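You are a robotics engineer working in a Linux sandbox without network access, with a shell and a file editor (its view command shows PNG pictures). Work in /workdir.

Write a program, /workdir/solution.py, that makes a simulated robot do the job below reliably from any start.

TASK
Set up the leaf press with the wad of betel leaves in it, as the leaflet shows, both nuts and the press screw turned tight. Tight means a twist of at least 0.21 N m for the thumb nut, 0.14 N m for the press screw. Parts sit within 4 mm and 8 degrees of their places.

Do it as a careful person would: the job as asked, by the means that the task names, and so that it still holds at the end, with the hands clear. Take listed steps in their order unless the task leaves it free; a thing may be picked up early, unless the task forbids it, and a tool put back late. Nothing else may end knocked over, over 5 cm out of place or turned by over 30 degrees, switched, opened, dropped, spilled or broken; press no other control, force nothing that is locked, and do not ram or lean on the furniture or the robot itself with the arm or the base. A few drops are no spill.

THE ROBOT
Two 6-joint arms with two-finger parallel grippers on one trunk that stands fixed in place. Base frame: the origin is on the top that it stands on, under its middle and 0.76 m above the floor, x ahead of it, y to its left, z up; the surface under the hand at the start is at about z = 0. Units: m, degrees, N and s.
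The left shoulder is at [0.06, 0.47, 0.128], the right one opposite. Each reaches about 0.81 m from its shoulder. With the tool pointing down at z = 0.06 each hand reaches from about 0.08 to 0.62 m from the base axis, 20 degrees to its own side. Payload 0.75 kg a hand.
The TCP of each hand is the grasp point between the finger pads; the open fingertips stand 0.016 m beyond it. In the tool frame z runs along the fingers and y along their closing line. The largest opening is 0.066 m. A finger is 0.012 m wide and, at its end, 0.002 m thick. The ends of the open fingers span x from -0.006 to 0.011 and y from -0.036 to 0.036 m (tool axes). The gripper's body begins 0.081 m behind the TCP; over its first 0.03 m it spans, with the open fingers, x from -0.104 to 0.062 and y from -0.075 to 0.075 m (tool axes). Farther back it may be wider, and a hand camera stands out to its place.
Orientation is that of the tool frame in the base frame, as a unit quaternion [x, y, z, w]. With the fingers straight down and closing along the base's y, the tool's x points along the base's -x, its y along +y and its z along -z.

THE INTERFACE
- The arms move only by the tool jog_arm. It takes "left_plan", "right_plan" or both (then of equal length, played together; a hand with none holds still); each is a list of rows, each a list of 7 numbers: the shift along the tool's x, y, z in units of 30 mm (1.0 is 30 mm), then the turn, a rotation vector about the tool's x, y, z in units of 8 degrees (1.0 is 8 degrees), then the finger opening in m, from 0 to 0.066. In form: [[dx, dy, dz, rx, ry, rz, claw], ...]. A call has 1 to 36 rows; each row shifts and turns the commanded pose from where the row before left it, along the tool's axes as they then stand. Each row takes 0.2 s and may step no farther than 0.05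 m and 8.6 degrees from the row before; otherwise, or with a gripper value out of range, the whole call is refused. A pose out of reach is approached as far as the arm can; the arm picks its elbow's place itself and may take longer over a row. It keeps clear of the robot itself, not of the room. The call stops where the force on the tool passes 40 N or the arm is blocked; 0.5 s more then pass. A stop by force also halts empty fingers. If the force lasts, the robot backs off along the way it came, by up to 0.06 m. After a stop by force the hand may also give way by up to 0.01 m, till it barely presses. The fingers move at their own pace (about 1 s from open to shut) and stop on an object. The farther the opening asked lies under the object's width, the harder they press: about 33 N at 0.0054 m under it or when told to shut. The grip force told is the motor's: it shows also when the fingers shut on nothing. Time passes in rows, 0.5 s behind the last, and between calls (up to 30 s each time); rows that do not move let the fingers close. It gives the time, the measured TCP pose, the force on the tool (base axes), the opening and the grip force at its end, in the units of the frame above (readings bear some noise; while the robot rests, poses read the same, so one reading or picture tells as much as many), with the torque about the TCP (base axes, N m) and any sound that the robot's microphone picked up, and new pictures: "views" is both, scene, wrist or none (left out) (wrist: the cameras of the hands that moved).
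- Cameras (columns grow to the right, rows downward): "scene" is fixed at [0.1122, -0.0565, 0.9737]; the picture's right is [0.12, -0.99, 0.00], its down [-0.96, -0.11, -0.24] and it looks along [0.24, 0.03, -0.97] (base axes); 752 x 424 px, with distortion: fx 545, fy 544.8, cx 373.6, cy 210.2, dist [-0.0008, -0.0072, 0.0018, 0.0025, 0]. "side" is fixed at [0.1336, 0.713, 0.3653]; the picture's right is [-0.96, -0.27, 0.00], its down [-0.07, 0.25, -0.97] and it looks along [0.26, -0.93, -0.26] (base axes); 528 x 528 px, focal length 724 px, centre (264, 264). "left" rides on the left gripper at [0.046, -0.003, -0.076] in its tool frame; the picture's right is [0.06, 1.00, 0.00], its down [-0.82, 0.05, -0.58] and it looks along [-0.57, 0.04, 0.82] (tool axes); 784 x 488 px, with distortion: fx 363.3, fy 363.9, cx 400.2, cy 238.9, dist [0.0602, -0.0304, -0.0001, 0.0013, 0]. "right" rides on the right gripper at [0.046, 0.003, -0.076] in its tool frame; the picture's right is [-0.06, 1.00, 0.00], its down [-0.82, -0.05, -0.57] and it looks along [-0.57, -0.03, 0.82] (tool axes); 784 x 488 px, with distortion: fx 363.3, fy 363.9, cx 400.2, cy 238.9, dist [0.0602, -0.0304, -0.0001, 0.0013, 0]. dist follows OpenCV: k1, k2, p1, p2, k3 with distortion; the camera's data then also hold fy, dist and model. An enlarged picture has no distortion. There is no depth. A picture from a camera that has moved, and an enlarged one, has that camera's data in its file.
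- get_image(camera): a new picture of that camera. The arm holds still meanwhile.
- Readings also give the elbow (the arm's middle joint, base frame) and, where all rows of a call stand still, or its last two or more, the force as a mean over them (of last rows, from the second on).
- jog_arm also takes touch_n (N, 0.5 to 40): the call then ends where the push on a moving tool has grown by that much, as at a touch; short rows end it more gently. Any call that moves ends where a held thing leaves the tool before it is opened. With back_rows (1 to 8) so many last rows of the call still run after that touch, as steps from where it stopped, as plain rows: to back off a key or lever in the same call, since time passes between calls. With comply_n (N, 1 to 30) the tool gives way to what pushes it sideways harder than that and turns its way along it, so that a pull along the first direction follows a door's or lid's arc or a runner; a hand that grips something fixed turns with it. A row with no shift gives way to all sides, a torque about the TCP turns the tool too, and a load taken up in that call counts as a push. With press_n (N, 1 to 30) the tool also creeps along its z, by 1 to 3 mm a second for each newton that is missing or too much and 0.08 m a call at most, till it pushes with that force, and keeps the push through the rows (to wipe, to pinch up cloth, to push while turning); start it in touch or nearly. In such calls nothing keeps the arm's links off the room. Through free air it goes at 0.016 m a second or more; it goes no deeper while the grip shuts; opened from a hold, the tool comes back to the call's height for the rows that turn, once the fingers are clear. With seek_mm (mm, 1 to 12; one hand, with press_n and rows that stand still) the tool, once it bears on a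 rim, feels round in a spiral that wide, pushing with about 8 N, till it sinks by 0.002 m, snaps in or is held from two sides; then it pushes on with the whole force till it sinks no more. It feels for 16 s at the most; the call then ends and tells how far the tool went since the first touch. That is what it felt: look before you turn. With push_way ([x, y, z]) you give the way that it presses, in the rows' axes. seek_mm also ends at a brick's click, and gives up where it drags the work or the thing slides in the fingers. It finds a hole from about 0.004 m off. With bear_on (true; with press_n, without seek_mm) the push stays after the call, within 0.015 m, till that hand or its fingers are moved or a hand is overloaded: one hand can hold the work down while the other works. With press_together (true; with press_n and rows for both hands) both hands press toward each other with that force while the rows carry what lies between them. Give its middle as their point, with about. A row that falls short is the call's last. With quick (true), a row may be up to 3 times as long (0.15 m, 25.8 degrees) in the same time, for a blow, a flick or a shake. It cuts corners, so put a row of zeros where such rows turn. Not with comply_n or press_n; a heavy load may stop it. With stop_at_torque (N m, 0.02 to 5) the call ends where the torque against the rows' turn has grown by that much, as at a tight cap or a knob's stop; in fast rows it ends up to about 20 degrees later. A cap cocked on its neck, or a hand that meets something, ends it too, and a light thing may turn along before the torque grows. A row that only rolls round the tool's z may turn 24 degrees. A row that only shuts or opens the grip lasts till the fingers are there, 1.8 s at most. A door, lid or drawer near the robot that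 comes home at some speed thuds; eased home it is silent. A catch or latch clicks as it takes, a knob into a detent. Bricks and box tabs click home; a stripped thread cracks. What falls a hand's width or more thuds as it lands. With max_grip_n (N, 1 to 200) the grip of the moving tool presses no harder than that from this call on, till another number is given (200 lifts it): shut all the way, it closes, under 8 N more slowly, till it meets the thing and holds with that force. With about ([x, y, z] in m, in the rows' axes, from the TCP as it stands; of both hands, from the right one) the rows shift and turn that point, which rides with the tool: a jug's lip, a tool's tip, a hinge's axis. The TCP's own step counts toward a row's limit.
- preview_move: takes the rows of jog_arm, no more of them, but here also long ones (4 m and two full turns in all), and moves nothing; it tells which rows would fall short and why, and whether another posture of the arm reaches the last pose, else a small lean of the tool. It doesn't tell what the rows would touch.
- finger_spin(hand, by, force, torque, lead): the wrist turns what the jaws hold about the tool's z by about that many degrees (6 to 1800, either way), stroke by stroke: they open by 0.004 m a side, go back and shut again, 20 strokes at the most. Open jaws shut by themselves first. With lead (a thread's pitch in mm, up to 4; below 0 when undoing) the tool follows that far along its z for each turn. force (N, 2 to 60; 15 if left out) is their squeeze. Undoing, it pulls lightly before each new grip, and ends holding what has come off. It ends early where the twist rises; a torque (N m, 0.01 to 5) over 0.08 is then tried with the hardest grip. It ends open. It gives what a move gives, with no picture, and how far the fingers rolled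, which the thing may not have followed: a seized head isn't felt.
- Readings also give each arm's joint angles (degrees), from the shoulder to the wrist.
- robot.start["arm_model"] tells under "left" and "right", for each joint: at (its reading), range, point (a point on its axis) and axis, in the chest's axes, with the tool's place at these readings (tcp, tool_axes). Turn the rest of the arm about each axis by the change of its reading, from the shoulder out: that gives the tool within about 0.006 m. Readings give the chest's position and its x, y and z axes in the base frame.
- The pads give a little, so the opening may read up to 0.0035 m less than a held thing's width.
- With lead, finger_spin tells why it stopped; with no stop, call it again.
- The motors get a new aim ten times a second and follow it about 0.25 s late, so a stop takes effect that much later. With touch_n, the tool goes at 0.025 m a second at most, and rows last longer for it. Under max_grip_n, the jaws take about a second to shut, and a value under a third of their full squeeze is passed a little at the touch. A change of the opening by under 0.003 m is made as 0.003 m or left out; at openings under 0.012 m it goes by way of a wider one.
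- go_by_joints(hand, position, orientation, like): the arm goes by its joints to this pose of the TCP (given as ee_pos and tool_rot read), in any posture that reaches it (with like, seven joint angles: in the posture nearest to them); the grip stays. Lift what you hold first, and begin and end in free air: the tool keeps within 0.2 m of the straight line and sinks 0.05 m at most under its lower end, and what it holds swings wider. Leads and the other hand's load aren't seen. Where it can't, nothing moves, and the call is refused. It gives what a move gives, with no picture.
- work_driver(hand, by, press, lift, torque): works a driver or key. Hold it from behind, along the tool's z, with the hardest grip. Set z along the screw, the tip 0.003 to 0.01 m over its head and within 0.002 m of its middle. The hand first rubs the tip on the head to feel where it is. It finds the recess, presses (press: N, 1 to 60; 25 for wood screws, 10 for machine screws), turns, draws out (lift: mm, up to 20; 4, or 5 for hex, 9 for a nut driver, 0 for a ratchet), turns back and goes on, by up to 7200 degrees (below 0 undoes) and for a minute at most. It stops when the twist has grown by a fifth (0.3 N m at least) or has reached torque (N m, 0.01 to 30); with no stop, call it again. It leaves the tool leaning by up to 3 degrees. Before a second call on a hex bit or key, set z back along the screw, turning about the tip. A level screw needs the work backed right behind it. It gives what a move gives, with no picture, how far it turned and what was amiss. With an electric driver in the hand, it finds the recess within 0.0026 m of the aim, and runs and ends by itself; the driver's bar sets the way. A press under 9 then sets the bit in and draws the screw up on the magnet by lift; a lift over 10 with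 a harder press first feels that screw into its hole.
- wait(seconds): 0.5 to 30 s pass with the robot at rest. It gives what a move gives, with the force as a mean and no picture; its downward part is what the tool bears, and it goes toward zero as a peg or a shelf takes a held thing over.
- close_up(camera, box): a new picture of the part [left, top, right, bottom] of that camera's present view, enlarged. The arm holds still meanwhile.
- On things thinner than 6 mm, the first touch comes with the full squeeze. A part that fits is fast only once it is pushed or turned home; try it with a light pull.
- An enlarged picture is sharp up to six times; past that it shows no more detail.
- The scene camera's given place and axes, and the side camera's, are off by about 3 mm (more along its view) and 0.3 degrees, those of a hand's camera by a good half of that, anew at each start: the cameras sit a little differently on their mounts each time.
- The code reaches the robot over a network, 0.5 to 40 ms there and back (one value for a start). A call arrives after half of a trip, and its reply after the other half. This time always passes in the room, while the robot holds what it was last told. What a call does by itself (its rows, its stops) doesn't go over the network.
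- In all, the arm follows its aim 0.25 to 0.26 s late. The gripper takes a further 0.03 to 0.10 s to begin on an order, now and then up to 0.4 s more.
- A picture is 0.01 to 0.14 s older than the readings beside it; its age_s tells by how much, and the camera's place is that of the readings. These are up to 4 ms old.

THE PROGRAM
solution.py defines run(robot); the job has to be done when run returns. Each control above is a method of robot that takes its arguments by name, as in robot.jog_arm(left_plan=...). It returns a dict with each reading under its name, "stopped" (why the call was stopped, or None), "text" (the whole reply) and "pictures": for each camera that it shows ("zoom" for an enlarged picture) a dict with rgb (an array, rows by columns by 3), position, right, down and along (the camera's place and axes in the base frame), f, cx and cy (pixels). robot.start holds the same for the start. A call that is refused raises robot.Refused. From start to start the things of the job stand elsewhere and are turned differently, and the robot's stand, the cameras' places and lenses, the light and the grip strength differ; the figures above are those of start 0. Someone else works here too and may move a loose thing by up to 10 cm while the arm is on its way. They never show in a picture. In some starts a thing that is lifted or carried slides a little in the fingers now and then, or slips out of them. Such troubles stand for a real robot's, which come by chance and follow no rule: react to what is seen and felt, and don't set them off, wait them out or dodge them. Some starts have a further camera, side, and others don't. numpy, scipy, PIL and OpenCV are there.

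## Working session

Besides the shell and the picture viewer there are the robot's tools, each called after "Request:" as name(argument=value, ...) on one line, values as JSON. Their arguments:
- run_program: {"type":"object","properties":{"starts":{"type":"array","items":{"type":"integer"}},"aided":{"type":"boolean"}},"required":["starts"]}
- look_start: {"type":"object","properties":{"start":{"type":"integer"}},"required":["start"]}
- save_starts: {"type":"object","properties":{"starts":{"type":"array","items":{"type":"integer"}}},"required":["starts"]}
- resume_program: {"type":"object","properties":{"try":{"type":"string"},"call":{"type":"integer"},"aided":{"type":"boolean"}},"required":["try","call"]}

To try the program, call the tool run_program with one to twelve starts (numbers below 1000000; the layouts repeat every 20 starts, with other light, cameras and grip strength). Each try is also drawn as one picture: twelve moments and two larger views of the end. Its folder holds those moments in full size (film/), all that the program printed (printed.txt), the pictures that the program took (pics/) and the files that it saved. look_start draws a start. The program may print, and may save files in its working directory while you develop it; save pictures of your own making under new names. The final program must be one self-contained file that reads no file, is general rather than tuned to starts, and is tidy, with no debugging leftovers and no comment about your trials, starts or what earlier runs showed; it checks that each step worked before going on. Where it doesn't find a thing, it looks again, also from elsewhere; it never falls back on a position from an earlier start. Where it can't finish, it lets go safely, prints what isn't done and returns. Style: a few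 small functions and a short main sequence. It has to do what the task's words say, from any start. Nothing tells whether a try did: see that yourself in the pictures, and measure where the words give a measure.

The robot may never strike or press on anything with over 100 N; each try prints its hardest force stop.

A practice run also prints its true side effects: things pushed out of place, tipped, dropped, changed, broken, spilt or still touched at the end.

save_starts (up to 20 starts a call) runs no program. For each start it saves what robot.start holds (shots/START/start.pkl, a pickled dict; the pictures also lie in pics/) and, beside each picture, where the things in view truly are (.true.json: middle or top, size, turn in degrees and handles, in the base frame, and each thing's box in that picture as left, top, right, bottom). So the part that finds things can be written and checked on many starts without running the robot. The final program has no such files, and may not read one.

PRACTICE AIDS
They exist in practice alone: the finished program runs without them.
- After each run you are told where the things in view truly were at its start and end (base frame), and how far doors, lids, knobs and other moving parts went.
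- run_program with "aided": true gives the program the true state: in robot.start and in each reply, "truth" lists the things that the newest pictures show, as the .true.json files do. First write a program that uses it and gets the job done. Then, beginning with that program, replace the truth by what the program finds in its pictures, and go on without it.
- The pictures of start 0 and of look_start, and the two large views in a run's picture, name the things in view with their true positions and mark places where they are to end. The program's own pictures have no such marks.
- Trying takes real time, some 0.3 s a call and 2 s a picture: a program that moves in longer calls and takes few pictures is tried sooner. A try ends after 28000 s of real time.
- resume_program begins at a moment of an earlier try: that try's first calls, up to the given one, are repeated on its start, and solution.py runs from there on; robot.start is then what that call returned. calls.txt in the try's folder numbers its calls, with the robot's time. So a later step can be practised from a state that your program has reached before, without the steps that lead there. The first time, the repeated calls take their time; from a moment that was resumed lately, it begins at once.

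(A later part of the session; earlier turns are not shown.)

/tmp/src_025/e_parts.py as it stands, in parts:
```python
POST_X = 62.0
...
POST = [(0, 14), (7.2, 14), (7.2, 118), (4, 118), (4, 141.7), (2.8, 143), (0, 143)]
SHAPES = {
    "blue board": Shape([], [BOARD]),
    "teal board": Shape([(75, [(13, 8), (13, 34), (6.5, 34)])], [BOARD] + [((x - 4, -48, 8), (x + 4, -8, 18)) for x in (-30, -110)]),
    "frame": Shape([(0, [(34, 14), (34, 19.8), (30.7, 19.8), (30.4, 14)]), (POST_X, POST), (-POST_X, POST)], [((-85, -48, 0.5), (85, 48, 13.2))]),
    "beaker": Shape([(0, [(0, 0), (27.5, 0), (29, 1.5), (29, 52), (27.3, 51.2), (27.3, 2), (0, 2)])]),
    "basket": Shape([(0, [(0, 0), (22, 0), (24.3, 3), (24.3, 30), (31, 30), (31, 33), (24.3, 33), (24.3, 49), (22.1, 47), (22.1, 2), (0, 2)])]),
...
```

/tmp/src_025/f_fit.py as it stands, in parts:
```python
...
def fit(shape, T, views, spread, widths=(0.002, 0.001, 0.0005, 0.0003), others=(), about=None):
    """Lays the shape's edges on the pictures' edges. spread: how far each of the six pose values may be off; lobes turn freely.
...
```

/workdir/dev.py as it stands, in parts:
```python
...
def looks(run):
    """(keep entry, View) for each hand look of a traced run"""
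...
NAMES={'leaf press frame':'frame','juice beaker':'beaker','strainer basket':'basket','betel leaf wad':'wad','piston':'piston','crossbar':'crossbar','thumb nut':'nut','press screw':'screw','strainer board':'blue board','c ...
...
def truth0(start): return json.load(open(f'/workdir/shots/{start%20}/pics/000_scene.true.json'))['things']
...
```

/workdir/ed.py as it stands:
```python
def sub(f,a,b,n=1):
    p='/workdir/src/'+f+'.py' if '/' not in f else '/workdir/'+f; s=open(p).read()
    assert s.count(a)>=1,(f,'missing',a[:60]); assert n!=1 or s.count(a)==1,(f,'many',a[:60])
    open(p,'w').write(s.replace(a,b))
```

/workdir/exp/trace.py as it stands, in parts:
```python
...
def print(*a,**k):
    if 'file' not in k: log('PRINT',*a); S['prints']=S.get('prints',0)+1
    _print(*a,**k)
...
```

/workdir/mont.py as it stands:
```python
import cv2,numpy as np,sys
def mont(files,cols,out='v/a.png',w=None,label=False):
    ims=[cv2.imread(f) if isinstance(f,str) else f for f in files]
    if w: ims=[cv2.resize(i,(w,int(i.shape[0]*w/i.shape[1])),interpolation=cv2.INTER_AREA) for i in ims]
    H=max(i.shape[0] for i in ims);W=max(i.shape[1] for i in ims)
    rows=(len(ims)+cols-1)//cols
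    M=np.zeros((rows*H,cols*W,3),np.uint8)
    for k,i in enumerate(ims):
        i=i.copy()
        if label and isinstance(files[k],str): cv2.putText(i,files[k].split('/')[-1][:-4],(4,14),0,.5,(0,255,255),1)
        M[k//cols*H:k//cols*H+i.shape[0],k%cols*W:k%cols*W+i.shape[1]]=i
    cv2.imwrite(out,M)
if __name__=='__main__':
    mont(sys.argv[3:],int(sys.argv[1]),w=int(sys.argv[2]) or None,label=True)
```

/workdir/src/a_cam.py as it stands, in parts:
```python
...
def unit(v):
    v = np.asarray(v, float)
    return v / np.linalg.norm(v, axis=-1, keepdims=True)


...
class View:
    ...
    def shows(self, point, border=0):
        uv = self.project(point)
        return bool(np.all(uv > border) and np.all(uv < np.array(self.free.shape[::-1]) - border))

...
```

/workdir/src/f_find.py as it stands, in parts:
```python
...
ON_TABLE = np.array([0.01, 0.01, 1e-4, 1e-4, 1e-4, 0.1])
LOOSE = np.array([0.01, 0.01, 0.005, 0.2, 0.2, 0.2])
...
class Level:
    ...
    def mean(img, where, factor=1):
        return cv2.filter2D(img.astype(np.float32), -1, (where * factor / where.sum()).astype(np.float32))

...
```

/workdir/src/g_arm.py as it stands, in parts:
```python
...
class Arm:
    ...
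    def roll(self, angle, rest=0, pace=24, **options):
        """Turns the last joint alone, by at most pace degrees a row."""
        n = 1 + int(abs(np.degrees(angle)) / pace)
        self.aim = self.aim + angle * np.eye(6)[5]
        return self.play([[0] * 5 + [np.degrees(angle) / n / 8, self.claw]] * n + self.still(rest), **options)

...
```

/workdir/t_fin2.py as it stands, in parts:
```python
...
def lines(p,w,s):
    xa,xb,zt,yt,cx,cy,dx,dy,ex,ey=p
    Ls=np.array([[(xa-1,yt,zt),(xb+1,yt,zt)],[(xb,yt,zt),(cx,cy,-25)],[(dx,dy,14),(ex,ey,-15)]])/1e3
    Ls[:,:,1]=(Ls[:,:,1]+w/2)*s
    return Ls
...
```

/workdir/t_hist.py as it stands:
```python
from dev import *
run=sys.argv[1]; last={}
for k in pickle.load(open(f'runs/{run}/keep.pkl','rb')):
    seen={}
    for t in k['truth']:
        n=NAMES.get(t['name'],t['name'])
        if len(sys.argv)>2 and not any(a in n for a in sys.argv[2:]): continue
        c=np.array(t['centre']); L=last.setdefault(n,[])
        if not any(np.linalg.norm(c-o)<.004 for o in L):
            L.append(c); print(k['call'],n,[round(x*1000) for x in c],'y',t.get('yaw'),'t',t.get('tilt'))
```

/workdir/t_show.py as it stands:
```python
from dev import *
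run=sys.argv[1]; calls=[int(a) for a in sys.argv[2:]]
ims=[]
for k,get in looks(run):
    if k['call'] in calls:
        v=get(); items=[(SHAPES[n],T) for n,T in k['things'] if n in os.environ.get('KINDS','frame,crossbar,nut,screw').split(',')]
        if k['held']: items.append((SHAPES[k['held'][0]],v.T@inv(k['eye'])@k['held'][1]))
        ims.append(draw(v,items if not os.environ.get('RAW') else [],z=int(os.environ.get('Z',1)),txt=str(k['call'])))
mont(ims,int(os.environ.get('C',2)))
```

View /workdir/v/a.png

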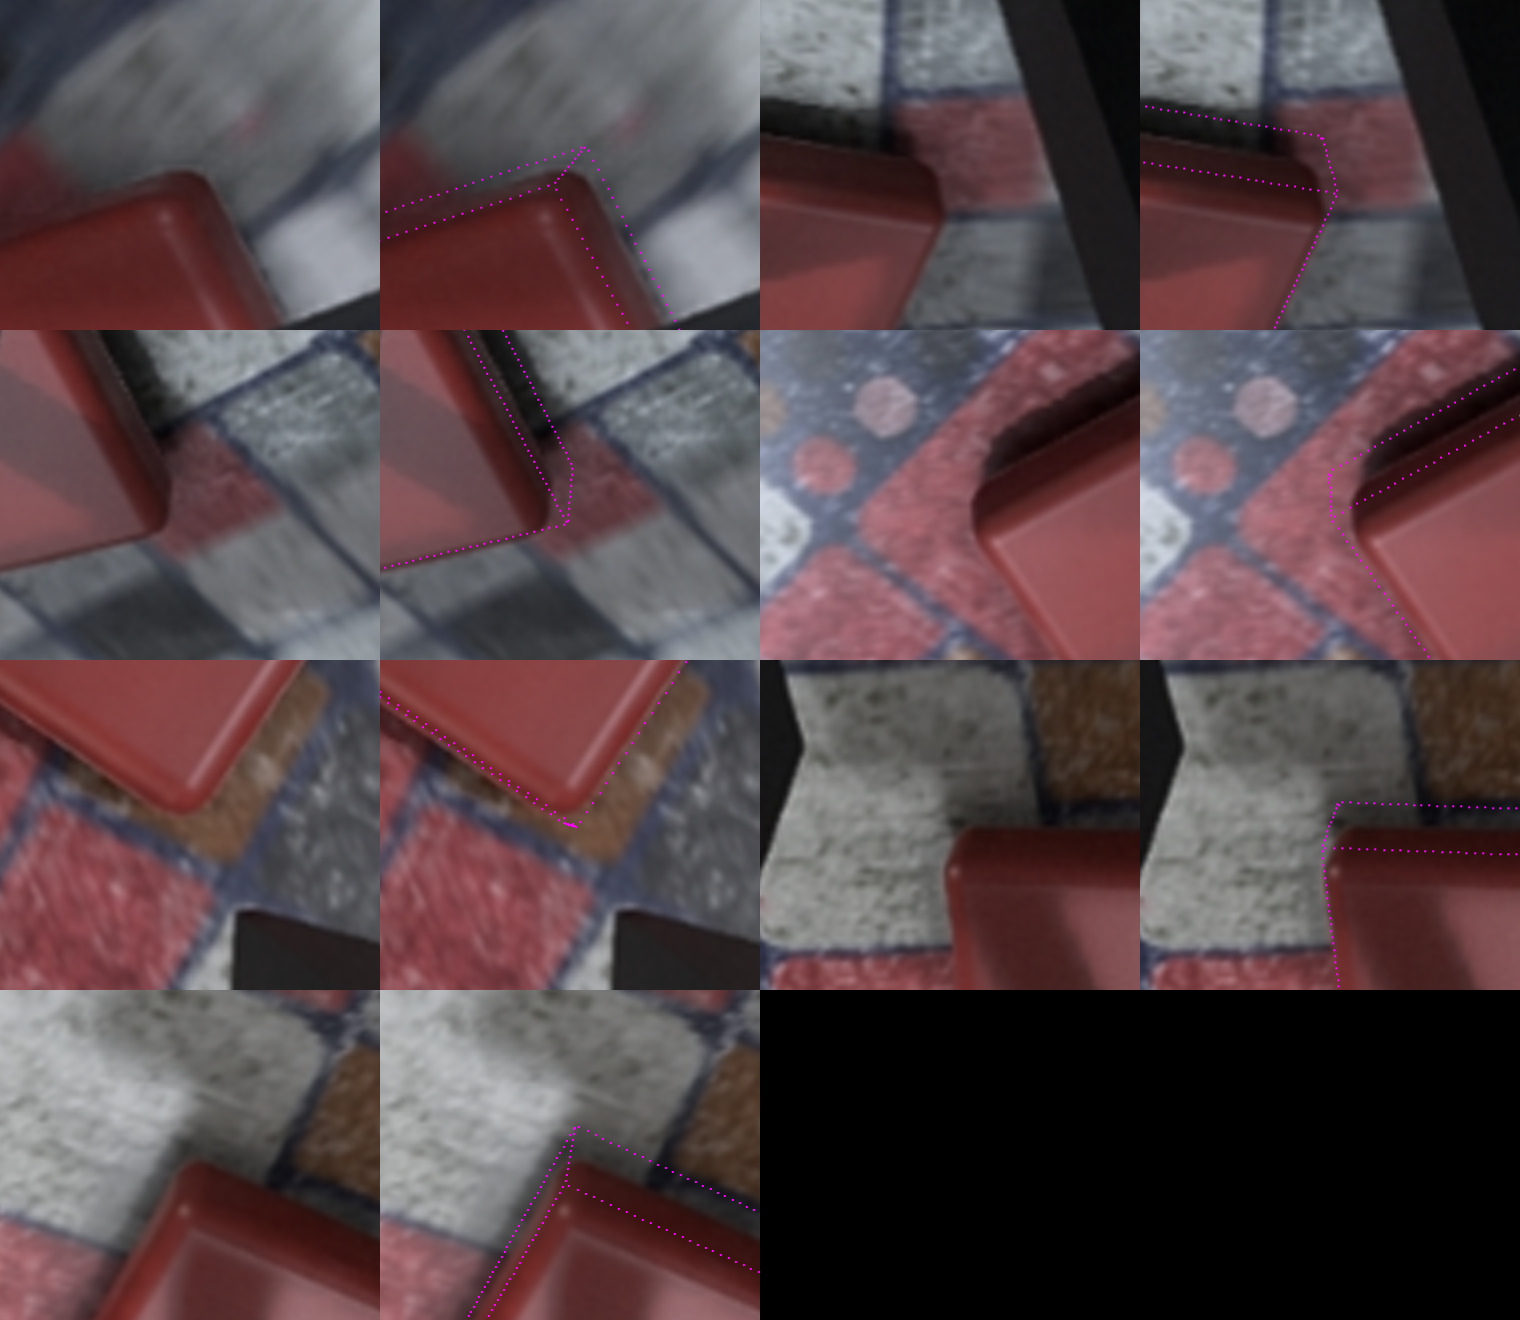

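```bash
cd /workdir && cp -r src /tmp/src_032 && cat > /tmp/e.py <<'EOF'
from ed import sub
sub('d_shape','''From the height lobed on, a piece has six lobes. Of a soft shape only the outline shows."""

    def __init__(self, turned, boxes=(), lobed=np.inf, soft=False):
        self.lobed, self.soft = lobed / 1000, soft''','''From the height lobed on, a piece has six lobes. Of a soft shape, and of a well rounded box, only the outline shows."""

    def __init__(self, turned, boxes=(), rounding=0.5, lobed=np.inf, soft=False):
        self.rounding, self.lobed, self.soft = rounding / 1000, lobed / 1000, soft''')
sub('d_shape','''            hit |= ((P > lo + 3e-4) & (P < hi - 3e-4)).all(axis=-1)''','''            hit |= np.square(P - np.clip(P, lo + self.rounding, hi - self.rounding)).sum(axis=-1) < (self.rounding - 3e-4) ** 2''')
sub('d_shape','''        for (x0, y0, z0), (x1, y1, z1) in self.boxes:
            ring = [(x1, y1), (x0, y1), (x0, y0), (x1, y0), (x1, y1)]
            for a, b in zip(ring, ring[1:]):
                lines += [[(*a, z0), (*b, z0)], [(*a, z1), (*b, z1)], [(*a, z0), (*a, z1)]]
''','''        for lo, hi in self.boxes:
            half = (hi - lo) / 2 - self.rounding
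            for along, a, b in BOX_EDGES:
                at = (lo + hi) / 2 + half * (a + b)
                u, v = (eye - at) @ a, (eye - at) @ b
                if u * v < 0 or (u > 0 and self.rounding < 0.002):
                    at += self.rounding * unit(abs(v) * a + abs(u) * b if u * v < 0 else a + b)
                    lines.append((at - half * along, at + half * along))
''')
sub('d_shape','''class Shape:''','''BOX_EDGES = [np.roll(np.diag([1, a, b]), axis, axis=1) for axis in range(3) for a in (1, -1) for b in (1, -1)]


class Shape:''')
EOF
./py /tmp/e.py && cat > t_fr4.py <<'EOF'
from dev import *
from scipy.optimize import minimize
kind=sys.argv[1]
SETS=[]
for run in ['032_start49','032_start54','025_start20','025_start26','023_start27','023_start24']:
    L=[]
    for k,get in looks(run):
        Ts=[T for a,T in k['things'] if a==kind]
        if not Ts or k['held']: continue
        T=Ts[0]
        if kind=='crossbar' and T[2,3]<.1: continue
        if np.linalg.norm(k['T'][:2,3]-T[:2,3])<.2: L.append((k,get,T))
        if k['call']>330: break
    L=L[-40:] if kind=='frame' else L
    L=[L[i] for i in np.unique(np.linspace(0,len(L)-1,9).astype(int))]
    SETS.append((L[len(L)//2][2],[(get(),[(SHAPES[a],T) for a,T in k['things'] if a!=kind and 'board' not in a]) for k,get,_ in L]))
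def shape(p):
    if kind=='frame': return Shape([(0, [(34, 14), (34, 19.8), (30.7, 19.8), (30.4, 14)]), (POST_X, POST), (-POST_X, POST)], [((-p[0], -p[1], p[2]), (p[0],p[1],p[3]))],rounding=p[4])
    return Shape([(0, [(12, 11), (12, 14), (7.6, 14)]), (POST_X, [(4.8, 11)]), (-POST_X, [(4.8, 11)])], [((-p[0], -p[1], p[2]), (p[0],p[1],p[3]))],rounding=p[4])
def score(p):
    sh=shape(p); out=[]
    for T,vs in SETS:
        T,s,g=fit(sh,T,[v for v,_ in vs],ON_TABLE if kind=='frame' else LOOSE*.2,(.0015,.0008,.0005,.0005),vs[-1][1]); out.append(s)
    return np.mean(out)
p=np.array([85,48,2,14,3.5] if kind=='frame' else [80,15,0,11,1.]); best=score(p); print('old',score([85,48,.5,13.2,.5] if kind=='frame' else [80,15,0,11,.5]),'start',best,flush=True)
for step in (1,.5):
    for i in range(5):
        for d in (step,-step):
            while True:
                q=p.copy(); q[i]+=d
                if q[4]<.5 or q[4]>(q[3]-q[2])/2: break
                s=score(q)
                if s>best+.001: p,best=q,s
                else: break
    print(p,best,flush=True)
EOF
(./py t_fr4.py frame & ./py t_fr4.py crossbar; wait)
```

```text
old 0.6116915009791863 start 0.6346904058473434
old 0.5084916212598461 start 0.5442198729463534
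[ 80.00  15.00   1.00  11.00   1.00] 0.6424546535267117
[ 80.00  15.00   1.00  10.50   1.00] 0.6439795214338232
[ 85.00  48.00   3.00  16.00   4.50] 0.5781442495853257
[ 85.00  48.00   3.00  16.00   4.50] 0.5781442495853257
```

```bash
cd /workdir && cat > /tmp/e.py <<'EOF'
from ed import sub
sub('e_parts','POST = [(0, 14), (7.2, 14),','POST = [(0, 16), (7.2, 16),')
sub('e_parts','''[(34, 14), (34, 19.8), (30.7, 19.8), (30.4, 14)]), (POST_X, POST), (-POST_X, POST)], [((-85, -48, 0.5), (85, 48, 13.2))]),''','''[(34, 16), (34, 19.8), (30.7, 19.8), (30.4, 16)]), (POST_X, POST), (-POST_X, POST)], [((-85, -48, 3), (85, 48, 16))], 4.5),''')
sub('e_parts','''[((-80, -15, 0), (80, 15, 11))]),''','''[((-80, -15, 0.5), (80, 15, 11))], 1),''')
sub('f_find','''[("red", 0, 0.0135)]''','''[("red", 0, 0.0155)]''')
EOF
./py /tmp/e.py; cat > t_fr5.py <<'EOF'
import sys; sys.argv[1:]=['frame']
exec(open('t_fr4.py').read().split('def shape')[0])
def shape(p):
    post=[(0,16),(p[3],16),(p[3],p[4]),(4,p[4]),(4,141.7),(2.8,143),(0,143)]
    return Shape([(0, [(p[0], 16), (p[0], p[1]), (p[2], p[1]), (p[2], 16)]), (p[5], post), (-p[5], post)], [((-85,-48,p[6]), (85,48,16))],rounding=p[7])
def score(p):
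    sh=shape(p); return np.mean([fit(sh,T,[v for v,_ in vs],ON_TABLE,(.0015,.0008,.0005,.0005),vs[-1][1])[1] for T,vs in SETS])
p=np.array([34,19.8,30.7,7.2,118,62,3,4.5]); best=score(p); print(best)
for step in (1,.4):
    for i in range(len(p)):
        for d in (step,-step):
            while True:
                q=p.copy(); q[i]+=d; s=score(q)
                if s>best+.001: p,best=q,s
                else: break
    print(p,best,flush=True)
EOF
./py t_fr5.py & ./py t_fr2.py 032_start49 032_start54 025_start26 023_start27; wait
```

```text
032_start49 87 rms [[0.5, 0.5, 0.2], [0.3, 0.4, 0.1], [0.2, 0.2, 0.1]] max [[2.5, 2.3, 0.8], [1.0, 0.9, 0.9], [0.6, 0.5, 0.2]] med [[3.3, 8.1, 0.1], [3.4, 8.1, 0.0], [3.4, 7.9, 0.0]]
032_start54 112 rms [[0.5, 0.4, 0.2], [0.5, 0.5, 0.1], [0.4, 0.4, 0.1]] max [[1.9, 1.0, 1.3], [1.0, 1.0, 0.5], [0.8, 0.9, 0.2]] med [[1.3, -1.0, -0.5], [1.6, -1.0, -0.5], [1.5, -1.0, -0.5]]
0.5683297691365957
[  34.00   22.80   30.70    7.20  118.00   62.00    3.00    4.50] 0.5889549361195202
[  34.00   22.40   31.10    7.20  118.00   62.00    3.00    4.50] 0.5923350540753433
025_start26 169 rms [[0.5, 0.5, 0.5], [0.2, 0.3, 0.2], [0.2, 0.2, 0.1]] max [[2.1, 2.8, 2.1], [1.0, 2.8, 0.9], [1.0, 0.3, 0.9]] med [[-1.9, -2.0, -0.4], [-1.9, -2.0, -0.3], [-1.9, -1.9, -0.3]]
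023_start27 98 rms [[1.1, 1.4, 0.7], [1.0, 1.2, 0.7], [1.1, 1.2, 0.7]] max [[8.3, 4.8, 4.2], [7.9, 4.8, 4.6], [8.0, 4.7, 4.5]] med [[6.1, -1.1, -0.4], [6.2, -1.2, -0.4], [6.2, -1.1, -0.4]]
```

```bash
cd /workdir && cat > /tmp/e.py <<'EOF'
from ed import sub
sub('e_parts','[(34, 16), (34, 19.8), (30.7, 19.8), (30.4, 16)]','[(34, 16), (34, 22.5), (31, 22.5), (31, 16)]')
sub('j_job','bench.frame, rim=0.005)','bench.frame, rim=0.0065)')
EOF
./py /tmp/e.py; grep -n "MOUNT crossbar" -A42 runs/032_start57/log.txt | grep -v "! jog" | cut -c1-200
```

```text
171:202 === MOUNT crossbar t 306 cpu 106s
172-203   travel l use [250.0 469.9 270.0] tilt 0 miss [3.6 -1.6 1.0][1.2 0.4 0.1]
173-204   travel r look_at [168.5 -294.5 101.0] tilt 17 miss [1.1 0.6 1.6][-0.4 0.2 -0.1]
174-205   look r look_at learnt [-0.7 0.3 -0.3][0.1 0.1 -0.0] | crossbar [197, -296, 16] y0 t51
175-206   travel r look_at [186.5 -247.1 88.9] tilt 0 miss [-1.8 0.4 -1.9][-0.5 0.3 -0.1]
176-207   look r look_at learnt [0.6 -0.5 0.2][0.1 -0.2 0.1] | crossbar [197, -296, 16] y0 t51
177-207    fit confirm nut 0.62/1.00 [0.4 -0.6 -3.2][-3.2 1.3 -0.3] 1
178-207  inspect crossbar 0.39 0.39 0.39 0.31 best [197.1 -290.7 11.1] t53 y0 lost: []
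179-207  route crossbar right lean 40 h1 stand [115.0 -71.3 0.0] t0 y0 2.2s
180-208   travel r approach [220.5 -305.1 59.1] tilt 13 miss [3.9 0.0 0.9][-0.1 -0.2 -0.1]
181-209   look r approach learnt [-0.3 0.2 -0.1][0.1 0.1 0.0] | crossbar [197, -296, 16] y0 t51
182-209    fit approach crossbar 0.51/0.69 [-0.3 -1.0 -0.2][-4.0 0.5 0.4] 1
183-216   ease left -0.3 [-0.1 -0.3 0.3][-0.1 0.1 0.2] 27.3/1.9/2 22.3/1.8/3 16.2/1.3/3 10.0/0.5/3 4.6/1.3/2 1.2/0.5/3 -0.3/0.3/3
184-218   fingers clasp 0 -> 9.6 33.5 [-0.3 -0.3 0.8][0.0 -0.1 0.1]
185-218 PRINT Trying again: the fingers missed the crossbar.
186-220   fingers back_off 20 -> 19.5 0.3 [-0.3 0.1 0.5][-0.0 0.1 0.0]
187-222   travel r look_at [167.8 -294.6 105.6] tilt 17 miss [-0.4 0.7 -0.3][-0.1 0.4 0.0]
188-223   look r look_at learnt [-0.2 0.1 -0.5][0.0 -0.0 0.0] | crossbar [197, -291, 15] y-1 t90
189-224   travel r look_at [185.8 -247.2 93.5] tilt 0 miss [-1.2 0.8 -1.8][-0.4 0.6 -0.0]
190-225   look r look_at learnt [0.6 0.0 0.7][0.1 -0.1 -0.0] | crossbar [197, -291, 15] y-1 t90
191-225    fit confirm teal board 0.54/0.35 [0.4 7.9 0.0][0.0 -0.0 -1.3] 1
192-225    fit confirm nut 0.23/1.00 [1.9 6.0 -3.5][0.5 -3.8 0.8] 1
193-225    search inspect nut 0.60 0.28 0.21 0.17 best [185.7 -252.5 5.4] t83 y12 -> 1
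194-225  inspect crossbar 0.46 0.42 0.41 0.22 best [219.3 -283.8 17.9] t89 y0 lost: []
195-225 PRINT Trying again: no way to bring the crossbar to its place.
196-227   fingers back_off 30 -> 29.7 0.1 [0.3 0.0 0.2][0.0 -0.2 0.0]
197-229   travel r look_at [207.9 -241.7 102.0] tilt 0 miss [1.3 0.9 0.6][-0.0 -0.0 -0.0]
198-230   look r look_at learnt [-0.2 -0.3 0.0][0.0 -0.0 -0.1] | crossbar [197, -291, 15] y-1 t90
199-231   travel r look_at [171.0 -276.1 102.0] tilt 0 miss [0.6 1.8 -2.3][-0.4 0.1 0.2]
200-232   look r look_at learnt [0.1 0.1 -0.6][-0.1 0.0 0.0] | crossbar [197, -291, 15] y-1 t90
201-232    fit confirm screw 0.20/0.51 [2.7 6.5 1.4][8.4 -2.3 4.7] 1
202-232    fit confirm nut 0.24/1.00 [1.6 1.5 -0.7][-0.3 -6.0 1.9] 1
203-232    search inspect nut 0.51 0.34 0.27 0.23 best [177.3 -310.7 21.9] t102 y-99 -> 1
204-232  inspect crossbar 0.29 0.25 0.25 0.07 best [210.0 -284.8 14.2] t90 y0 lost: ['crossbar']
205-233   travel r use [250.0 -470.1 270.0] tilt 0 miss [3.5 1.0 -1.2][-0.8 0.4 0.0]
206-240    fit place blue board 0.59/0.77 [0.5 0.9 -0.2][-0.0 0.0 0.1] 1
207-240    fit place teal board 0.57/0.87 [-0.4 -0.1 -0.1][-0.0 0.0 0.1] 1
208-240    fit place frame 0.47/0.85 [0.2 0.7 -0.1][0.0 0.0 0.1] 1
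209-240  survey sightings frame [296, -51, 72] y-112 t0; beaker [296, -51, 42] y93 t0; basket [296, -51, 63] y-48 t0; wad [301, -52, 51] y86 t0; piston [296, -51, 82] y-44 t0; crossbar [197, -291, 15]
210-240    search sightings crossbar 0.63 0.26 0.05 0.04 best [196.8 -295.0 12.7] t87 y-0 -> 2
211-241   travel r look_at [167.4 -286.2 104.3] tilt 17 miss [1.0 1.7 0.3][-0.4 0.0 -0.3]
212-242   look r look_at learnt [-0.6 0.2 0.0][0.1 0.0 -0.1] | crossbar [197, -291, 15] y-1 t90
213-243   travel r look_at [185.5 -238.8 92.2] tilt 0 miss [-0.7 -0.1 -1.7][-0.4 0.6 -0.1]
```

```bash
cd /workdir && KINDS=crossbar ./py t_show.py 032_start57 205 207 209 223 225 232
```

```text
(no output)
```

View /workdir/v/a.png

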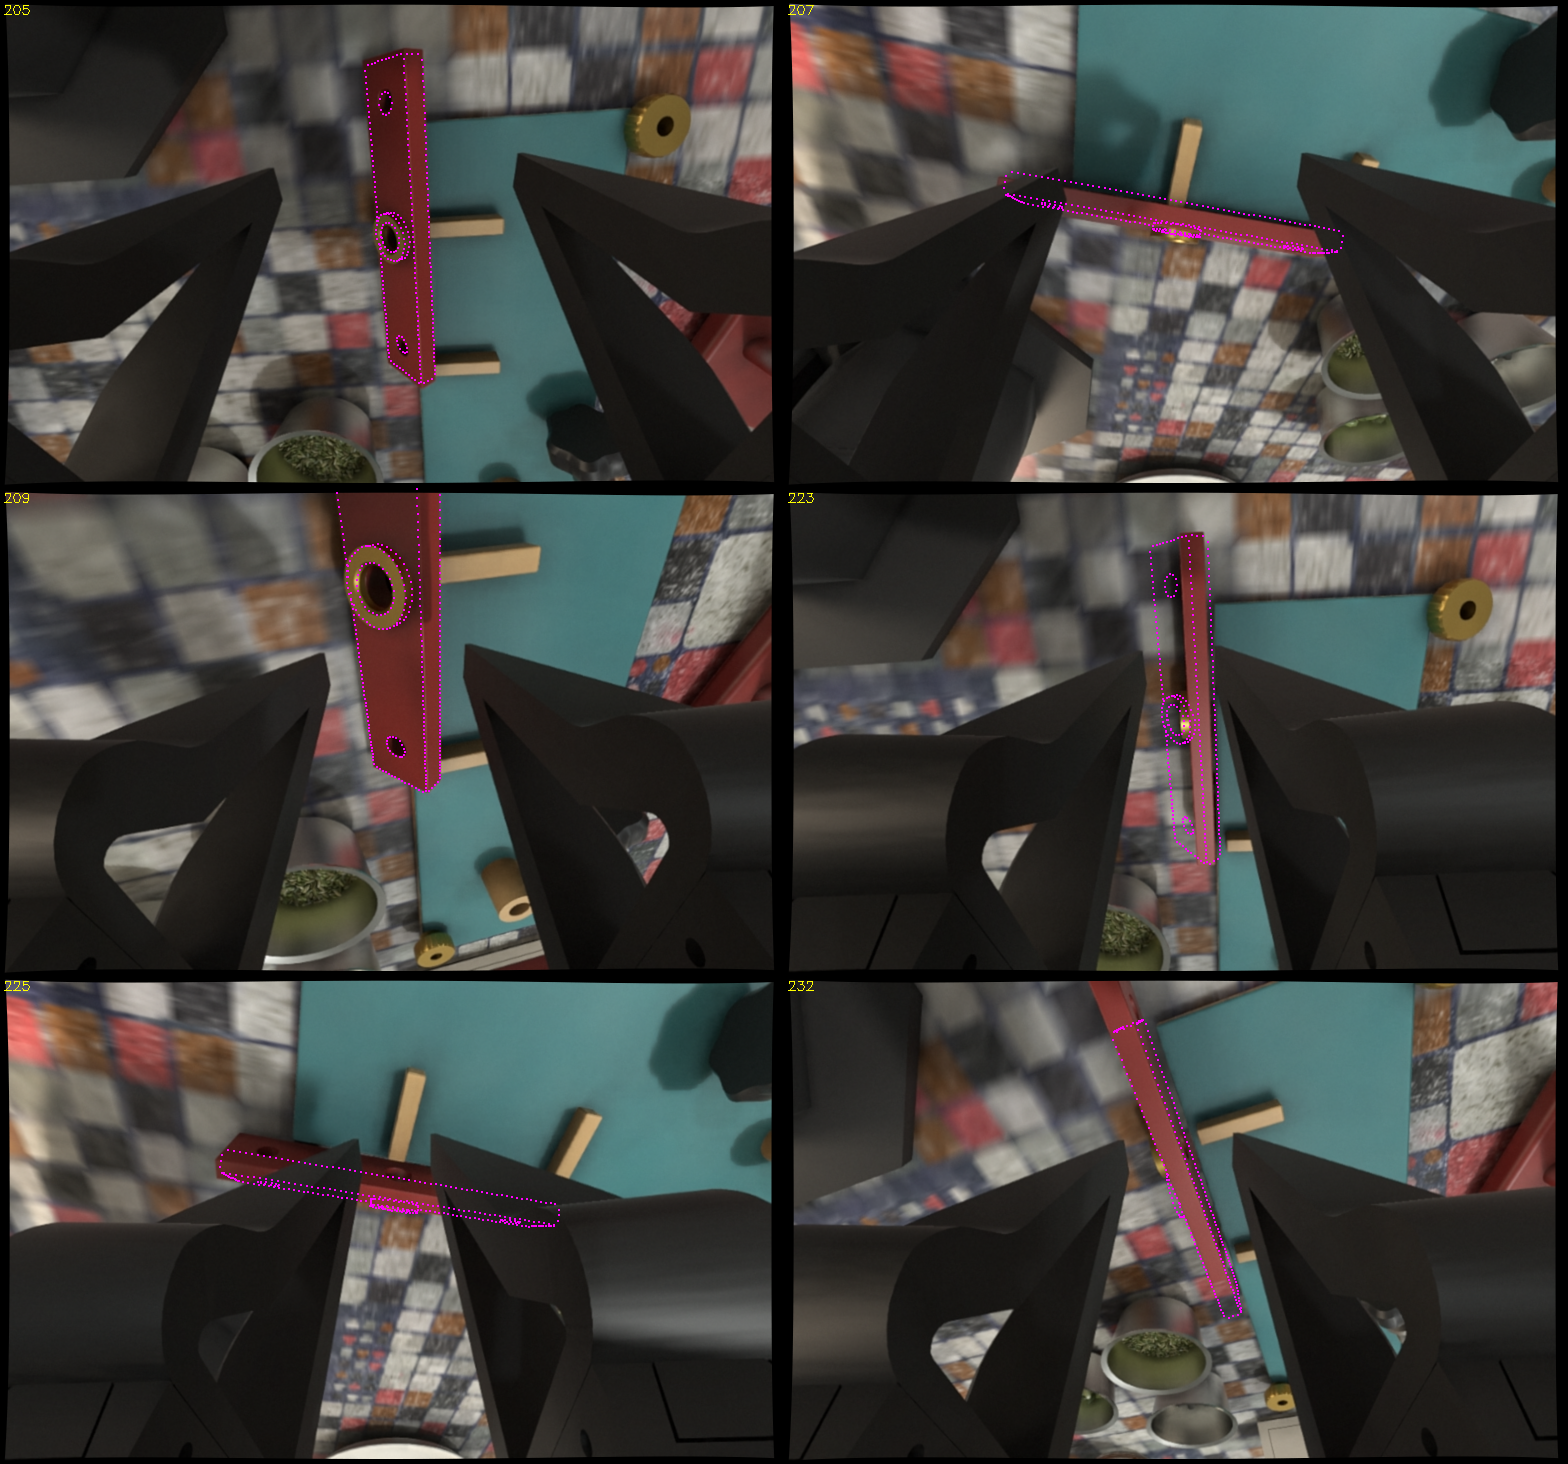

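```bash
cd /workdir && cat t_plan.py; ./py - <<'EOF'
from dev import *
for s in range(20):
    print(s,'; '.join(f"{NAMES[t['name']]} t{t.get('tilt',0):.0f} z{t['centre'][2]*1000:.0f}" for t in truth0(s) if t['name'] in NAMES and t.get('tilt',0)>3 and not (t['name']=='press screw' and t['tilt']==90)))
EOF
```

```text
from t_why import *
for name,views,truth in scenes():
    B,parts=setup(name,views); print(name)
    for p in parts:
        if p.T is None: print('  ',p.kind,'not found'); p.T=p.seat.T; continue
        p.T=lifted(p.T,.003)
    for p in parts:
        t0=time.time(); out=[]
        try:
            for i in range(4):
                arm,g,pl=route(B.arms,B.room(p),p)
                room=B.room(p)
                out.append(f"{arm.side[0]} l{np.degrees(np.arccos(-g.T[2,2])):.0f} c{g.cost:.1f} {best_spin(arm,g,room,p)[0]:.1f}+{best_spin(arm,g,room,p,pl)[0]:.1f} "+('SEAT' if pl is p.seat else str((pl.T[:2,3]*1000).round().astype(int))+f't{np.degrees(np.arccos(pl.T[2,2])):.0f}'))
                p.T=pl.T
                if pl is p.seat: break
        except Trouble as e: out.append(str(e))
        p.T=p.seat.T; p.seated=True
        if len(out)>1 or 'no way' in out[0] or p.kind in('crossbar','screw','nut'): print('  ',p.kind,' | '.join(out),round(time.time()-t0,1))
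0 piston t16 z27; crossbar t9 z19
1 nut t42 z10; screw t85 z20
2 beaker t14 z32; nut t11 z8
3 nut t11 z8
4 crossbar t39 z15; nut t11 z8
5 beaker t14 z32
6 wad t23 z14; nut t42 z10
7 beaker t13 z31; piston t19 z27; crossbar t37 z20
8 beaker t14 z32
9 basket t20 z31; crossbar t12 z13
10 beaker t13 z31
11 crossbar t28 z21
12 crossbar t27 z21; nut t47 z12
13 beaker t13 z31; piston t18 z27; nut t50 z11
14 beaker t12 z31; nut t10 z8
15 
16 basket t18 z30; crossbar t9 z19; screw t180 z31
17 crossbar t51 z16; nut t11 z8
18 screw t81 z18
19 
```

```bash
cd /workdir && ./py t_hist.py 032_start49 nut crossbar 2>&1 | cut -c1-220 | head -20; sed -n 154,175p runs/032_start49/log.txt | grep -v "! jog" | cut -c1-200; cat t_why.py
```

```text
11 crossbar [183, -353, 13] y 170.0 t 12
11 nut [324, -309, 15] y -173.0 t 0
11 nut [248, -237, 15] y 24.0 t 0
206 nut [236, -224, 13] y 8.0 t 90
209 crossbar [263, -101, 174] y -106.0 t 1
211 crossbar [261, -101, 164] y -106.0 t 1
227 crossbar [259, -101, 124] y -107.0 t 0
361 nut [175, 65, 44] y 44.0 t 91
364 nut [172, 69, 32] y 45.0 t 90
375 nut [172, 70, 21] y 45.0 t 90
395 nut [175, 73, 22] y 45.0 t 90
398 nut [241, -155, 179] y 120.0 t 0
402 nut [241, -157, 157] y 120.0 t 0
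413 nut [240, -157, 170] y 120.0 t 0
416 nut [240, -157, 162] y 120.0 t 2
429 nut [242, -158, 176] y 119.0 t 1
468 nut [238, -158, 176] y 119.0 t 1
482 nut [170, 73, 50] y 179.0 t 89
487 nut [171, 73, 30] y 180.0 t 89
191 === MOUNT crossbar t 310 cpu 86s
192   travel r look_at [171.6 -321.8 92.3] tilt 17 miss [-0.3 -0.9 -1.4][-0.4 0.6 -0.2]
193   look r look_at learnt [-0.4 1.4 0.4][-0.0 0.1 0.5] | crossbar [183, -353, 13] y170 t12
194   travel r look_at [194.6 -268.6 90.4] tilt 9 miss [-0.7 0.8 -0.3][0.4 0.3 0.1]
195   look r look_at learnt [0.5 1.0 1.3][0.1 -0.0 -0.1] | crossbar [183, -353, 13] y170 t12
195    fit confirm nut 0.83/0.97 [0.6 0.9 -0.1][1.1 -2.0 -0.0] 1
195    fit confirm nut 0.73/1.00 [0.2 1.3 2.1][-0.7 -0.5 0.0] 1
195  inspect crossbar 0.53 0.53 0.51 0.43 best [188.8 -343.0 3.0] t12 y170 lost: []
195  route crossbar right lean 15 h5 SEAT 2.4s
196   travel r approach [224.5 -360.2 55.6] tilt 20 miss [1.4 -1.5 1.7][-0.1 -0.3 0.1]
197   look r approach learnt [-1.7 0.2 -0.8][-0.1 0.4 -0.1] | crossbar [183, -353, 13] y170 t12
197    fit approach crossbar 0.74/0.68 [-0.7 1.4 1.3][1.0 0.7 -0.2] 1
203   ease left 0.5 [0.9 0.2 -0.7][-0.0 -0.1 0.1] 26.2/0.6/3 19.3/1.0/3 13.5/0.2/3 7.7/0.5/3 2.6/1.2/3 0.5/1.0/-1
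205   fingers clasp 0 -> 29.7 23.3 [-0.0 0.0 0.2][0.0 -0.0 0.1]
206   look r check_hand learnt [-0.2 -0.1 0.2][-0.0 -0.1 -0.0] | crossbar [183, -352, 13] y170 t12
206    fit check_hand crossbar 0.70/0.62 [-0.0 0.9 0.0][-0.1 0.6 -0.5] 1
207  route crossbar right lean 14 h6 SEAT 0.0s
208   travel r lower [269.2 -67.5 192.5] tilt 14 miss [-1.8 -0.5 4.5][0.8 -0.2 0.1]
209   look r check_hand learnt [2.7 -1.5 -0.6][-0.0 -0.2 -0.1] | crossbar [263, -101, 174] y-106 t1
209    fit check_hand crossbar 0.57/0.62 [-0.0 -0.1 0.0][0.2 -0.0 0.1] 1
210   ease left 1.0 [-1.9 -0.7 -1.0][0.3 -0.2 0.2] 1.0/2.0/-1
211   look r check_hand learnt [-0.1 -0.1 0.1][0.0 0.0 -0.0] | crossbar [261, -101, 164] y-106 t1
from dev import *
class R: pass
st=pickle.load(open('shots/0/start.pkl','rb')); r=R(); r.start=st
def scenes():
    for f in sorted(glob.glob('runs/006*/data.pkl')):
        if any(a in f for a in sys.argv[1:]):
            d=load(f); yield f.split('/')[1],d['scene'],d['truth']
def setup(name,views):
    B=Bench(r); parts=steps(B); B.scene=views
    c=f'/tmp/poses_{name}.pkl'
    if os.path.exists(c):
        for t,T in zip(B.boards+[B.frame]+B.parts,pickle.load(open(c,'rb'))): t.T=T
        return B,parts
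    w=grey_of(views[0].rgb)
    for v in views: v.white=w; v.slopes=v.greens=None
    for b in B.boards: b.T=find_board(b.kind,views[1:])
    B.frame.T=B.search(B.frame,views)[0]
    on_board = lambda P: np.any([(abs(apply(inv(board.T), P)[..., :2]) < (0.19, 0.082)).all(axis=-1) for board in B.boards], axis=0)
    for p in B.parts: p.T=next(iter(B.search(p,views,on_board,fallen=False)),None)
    pickle.dump([t.T for t in B.boards+[B.frame]+B.parts],open(c,'wb'))
    return B,parts
if __name__=='__main__':
  for name,views,truth in scenes():
    B,parts=setup(name,views); print(name)
    for p in parts:
        if p.kind in('crossbar','nut','screw'):
            room=B.room(p); print(p.kind,p.T[:3,3]*1000,'tilt',np.degrees(np.arccos(p.T[2,2])).round(), 'low',p.points[:,2].min()*1000,'seat',p.seat.T[:3,3]*1000)
            for arm in B.arms:
                print('  ',arm.side,' '.join(f"{np.degrees(np.arccos(-g.T[2,2])):.0f}:{best_spin(arm,g,room,p)[0]:.1f}/{best_spin(arm,g,room,p,p.seat)[0]:.1f}".replace('inf','-') for g in grasps(p.kind)))
        p.T=p.seat.T; p.seated=True
```

```bash
cd /workdir && for r in 023_start24 023_start27; do awk '/MOUNT crossbar/,/MOUNT nut/' runs/$r/log.txt | grep "route\|fingers\|PRINT\|check_hand cross" | cut -c1-170 | head -16; done;  awk '/MOUNT crossbar/,/MOUNT nut/' runs/032_start51/log.txt | grep "inspect\|route" | head -3 | cut -c1-170
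```

```text
200  route crossbar right lean 20 h4 stand [385.0 -104.4 0.0] t0 y45 1.9s
211   fingers clasp 0 -> 30.9 32.2 [0.4 -0.1 0.3][0.1 -0.2 0.1]
212    fit check_hand crossbar 0.54/0.64 [-0.9 0.6 0.0][1.3 0.3 -0.6] 
213  route crossbar right lean 18 h4 stand [385.0 -104.4 0.0] t0 y45 1.8s
215    fit check_hand crossbar 0.48/0.64 [0.0 -0.0 0.0][0.2 -0.1 0.0] 
218    fit check_hand crossbar 0.49/0.64 [0.0 0.0 0.0][-0.2 0.0 -0.0] 
222   fingers let_go 41 -> 40.8 0.1 [2.6 -2.5 1.6][-0.1 -0.1 -0.3]
227  route crossbar right lean 0 h3 SEAT 0.1s
247   fingers clasp 0 -> 29.9 31.7 [-0.5 0.8 -0.0][0.2 0.1 -0.1]
248    fit check_hand crossbar 0.52/0.71 [-0.4 0.1 0.0][0.7 -0.0 -0.1] 
249  route crossbar right lean 1 h3 SEAT 0.0s
251    fit check_hand crossbar 0.56/0.71 [-0.1 -0.2 0.0][0.4 -0.2 -0.1] 
254    fit check_hand crossbar 0.56/0.71 [0.0 0.0 0.0][0.2 -0.1 0.1] 
274   fingers let_go 40 -> 39.8 0.1 [-0.2 -0.4 0.1][-0.2 -0.0 -0.0]
173  route crossbar right lean 0 h3 SEAT 1.7s
184   fingers clasp 0 -> 29.7 28.1 [-0.1 -0.3 -0.1][-0.3 0.1 -0.2]
185    fit check_hand crossbar 0.62/0.70 [-0.1 0.7 0.0][0.6 -0.3 0.4] 
186  route crossbar right lean 1 h3 SEAT 0.0s
188    fit check_hand crossbar 0.62/0.70 [0.1 -0.3 0.0][0.9 -0.0 -0.2] 
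191    fit check_hand crossbar 0.58/0.70 [-0.0 0.0 0.0][0.1 -0.0 0.1] 
202   fingers let_go 40 -> 39.5 0.1 [0.6 -0.9 0.2][-0.3 -0.2 0.1]
184  inspect crossbar 0.55 0.54 0.54 0.50 best [246.8 -158.0 22.9] t160 y-102 lost: []
191  inspect crossbar 0.59 0.59 0.56 0.56 best [247.3 -158.3 22.9] t153 y-102 lost: []
198  inspect crossbar 0.58 0.58 0.58 0.57 best [247.3 -158.3 23.1] t154 y-102 lost: []
```

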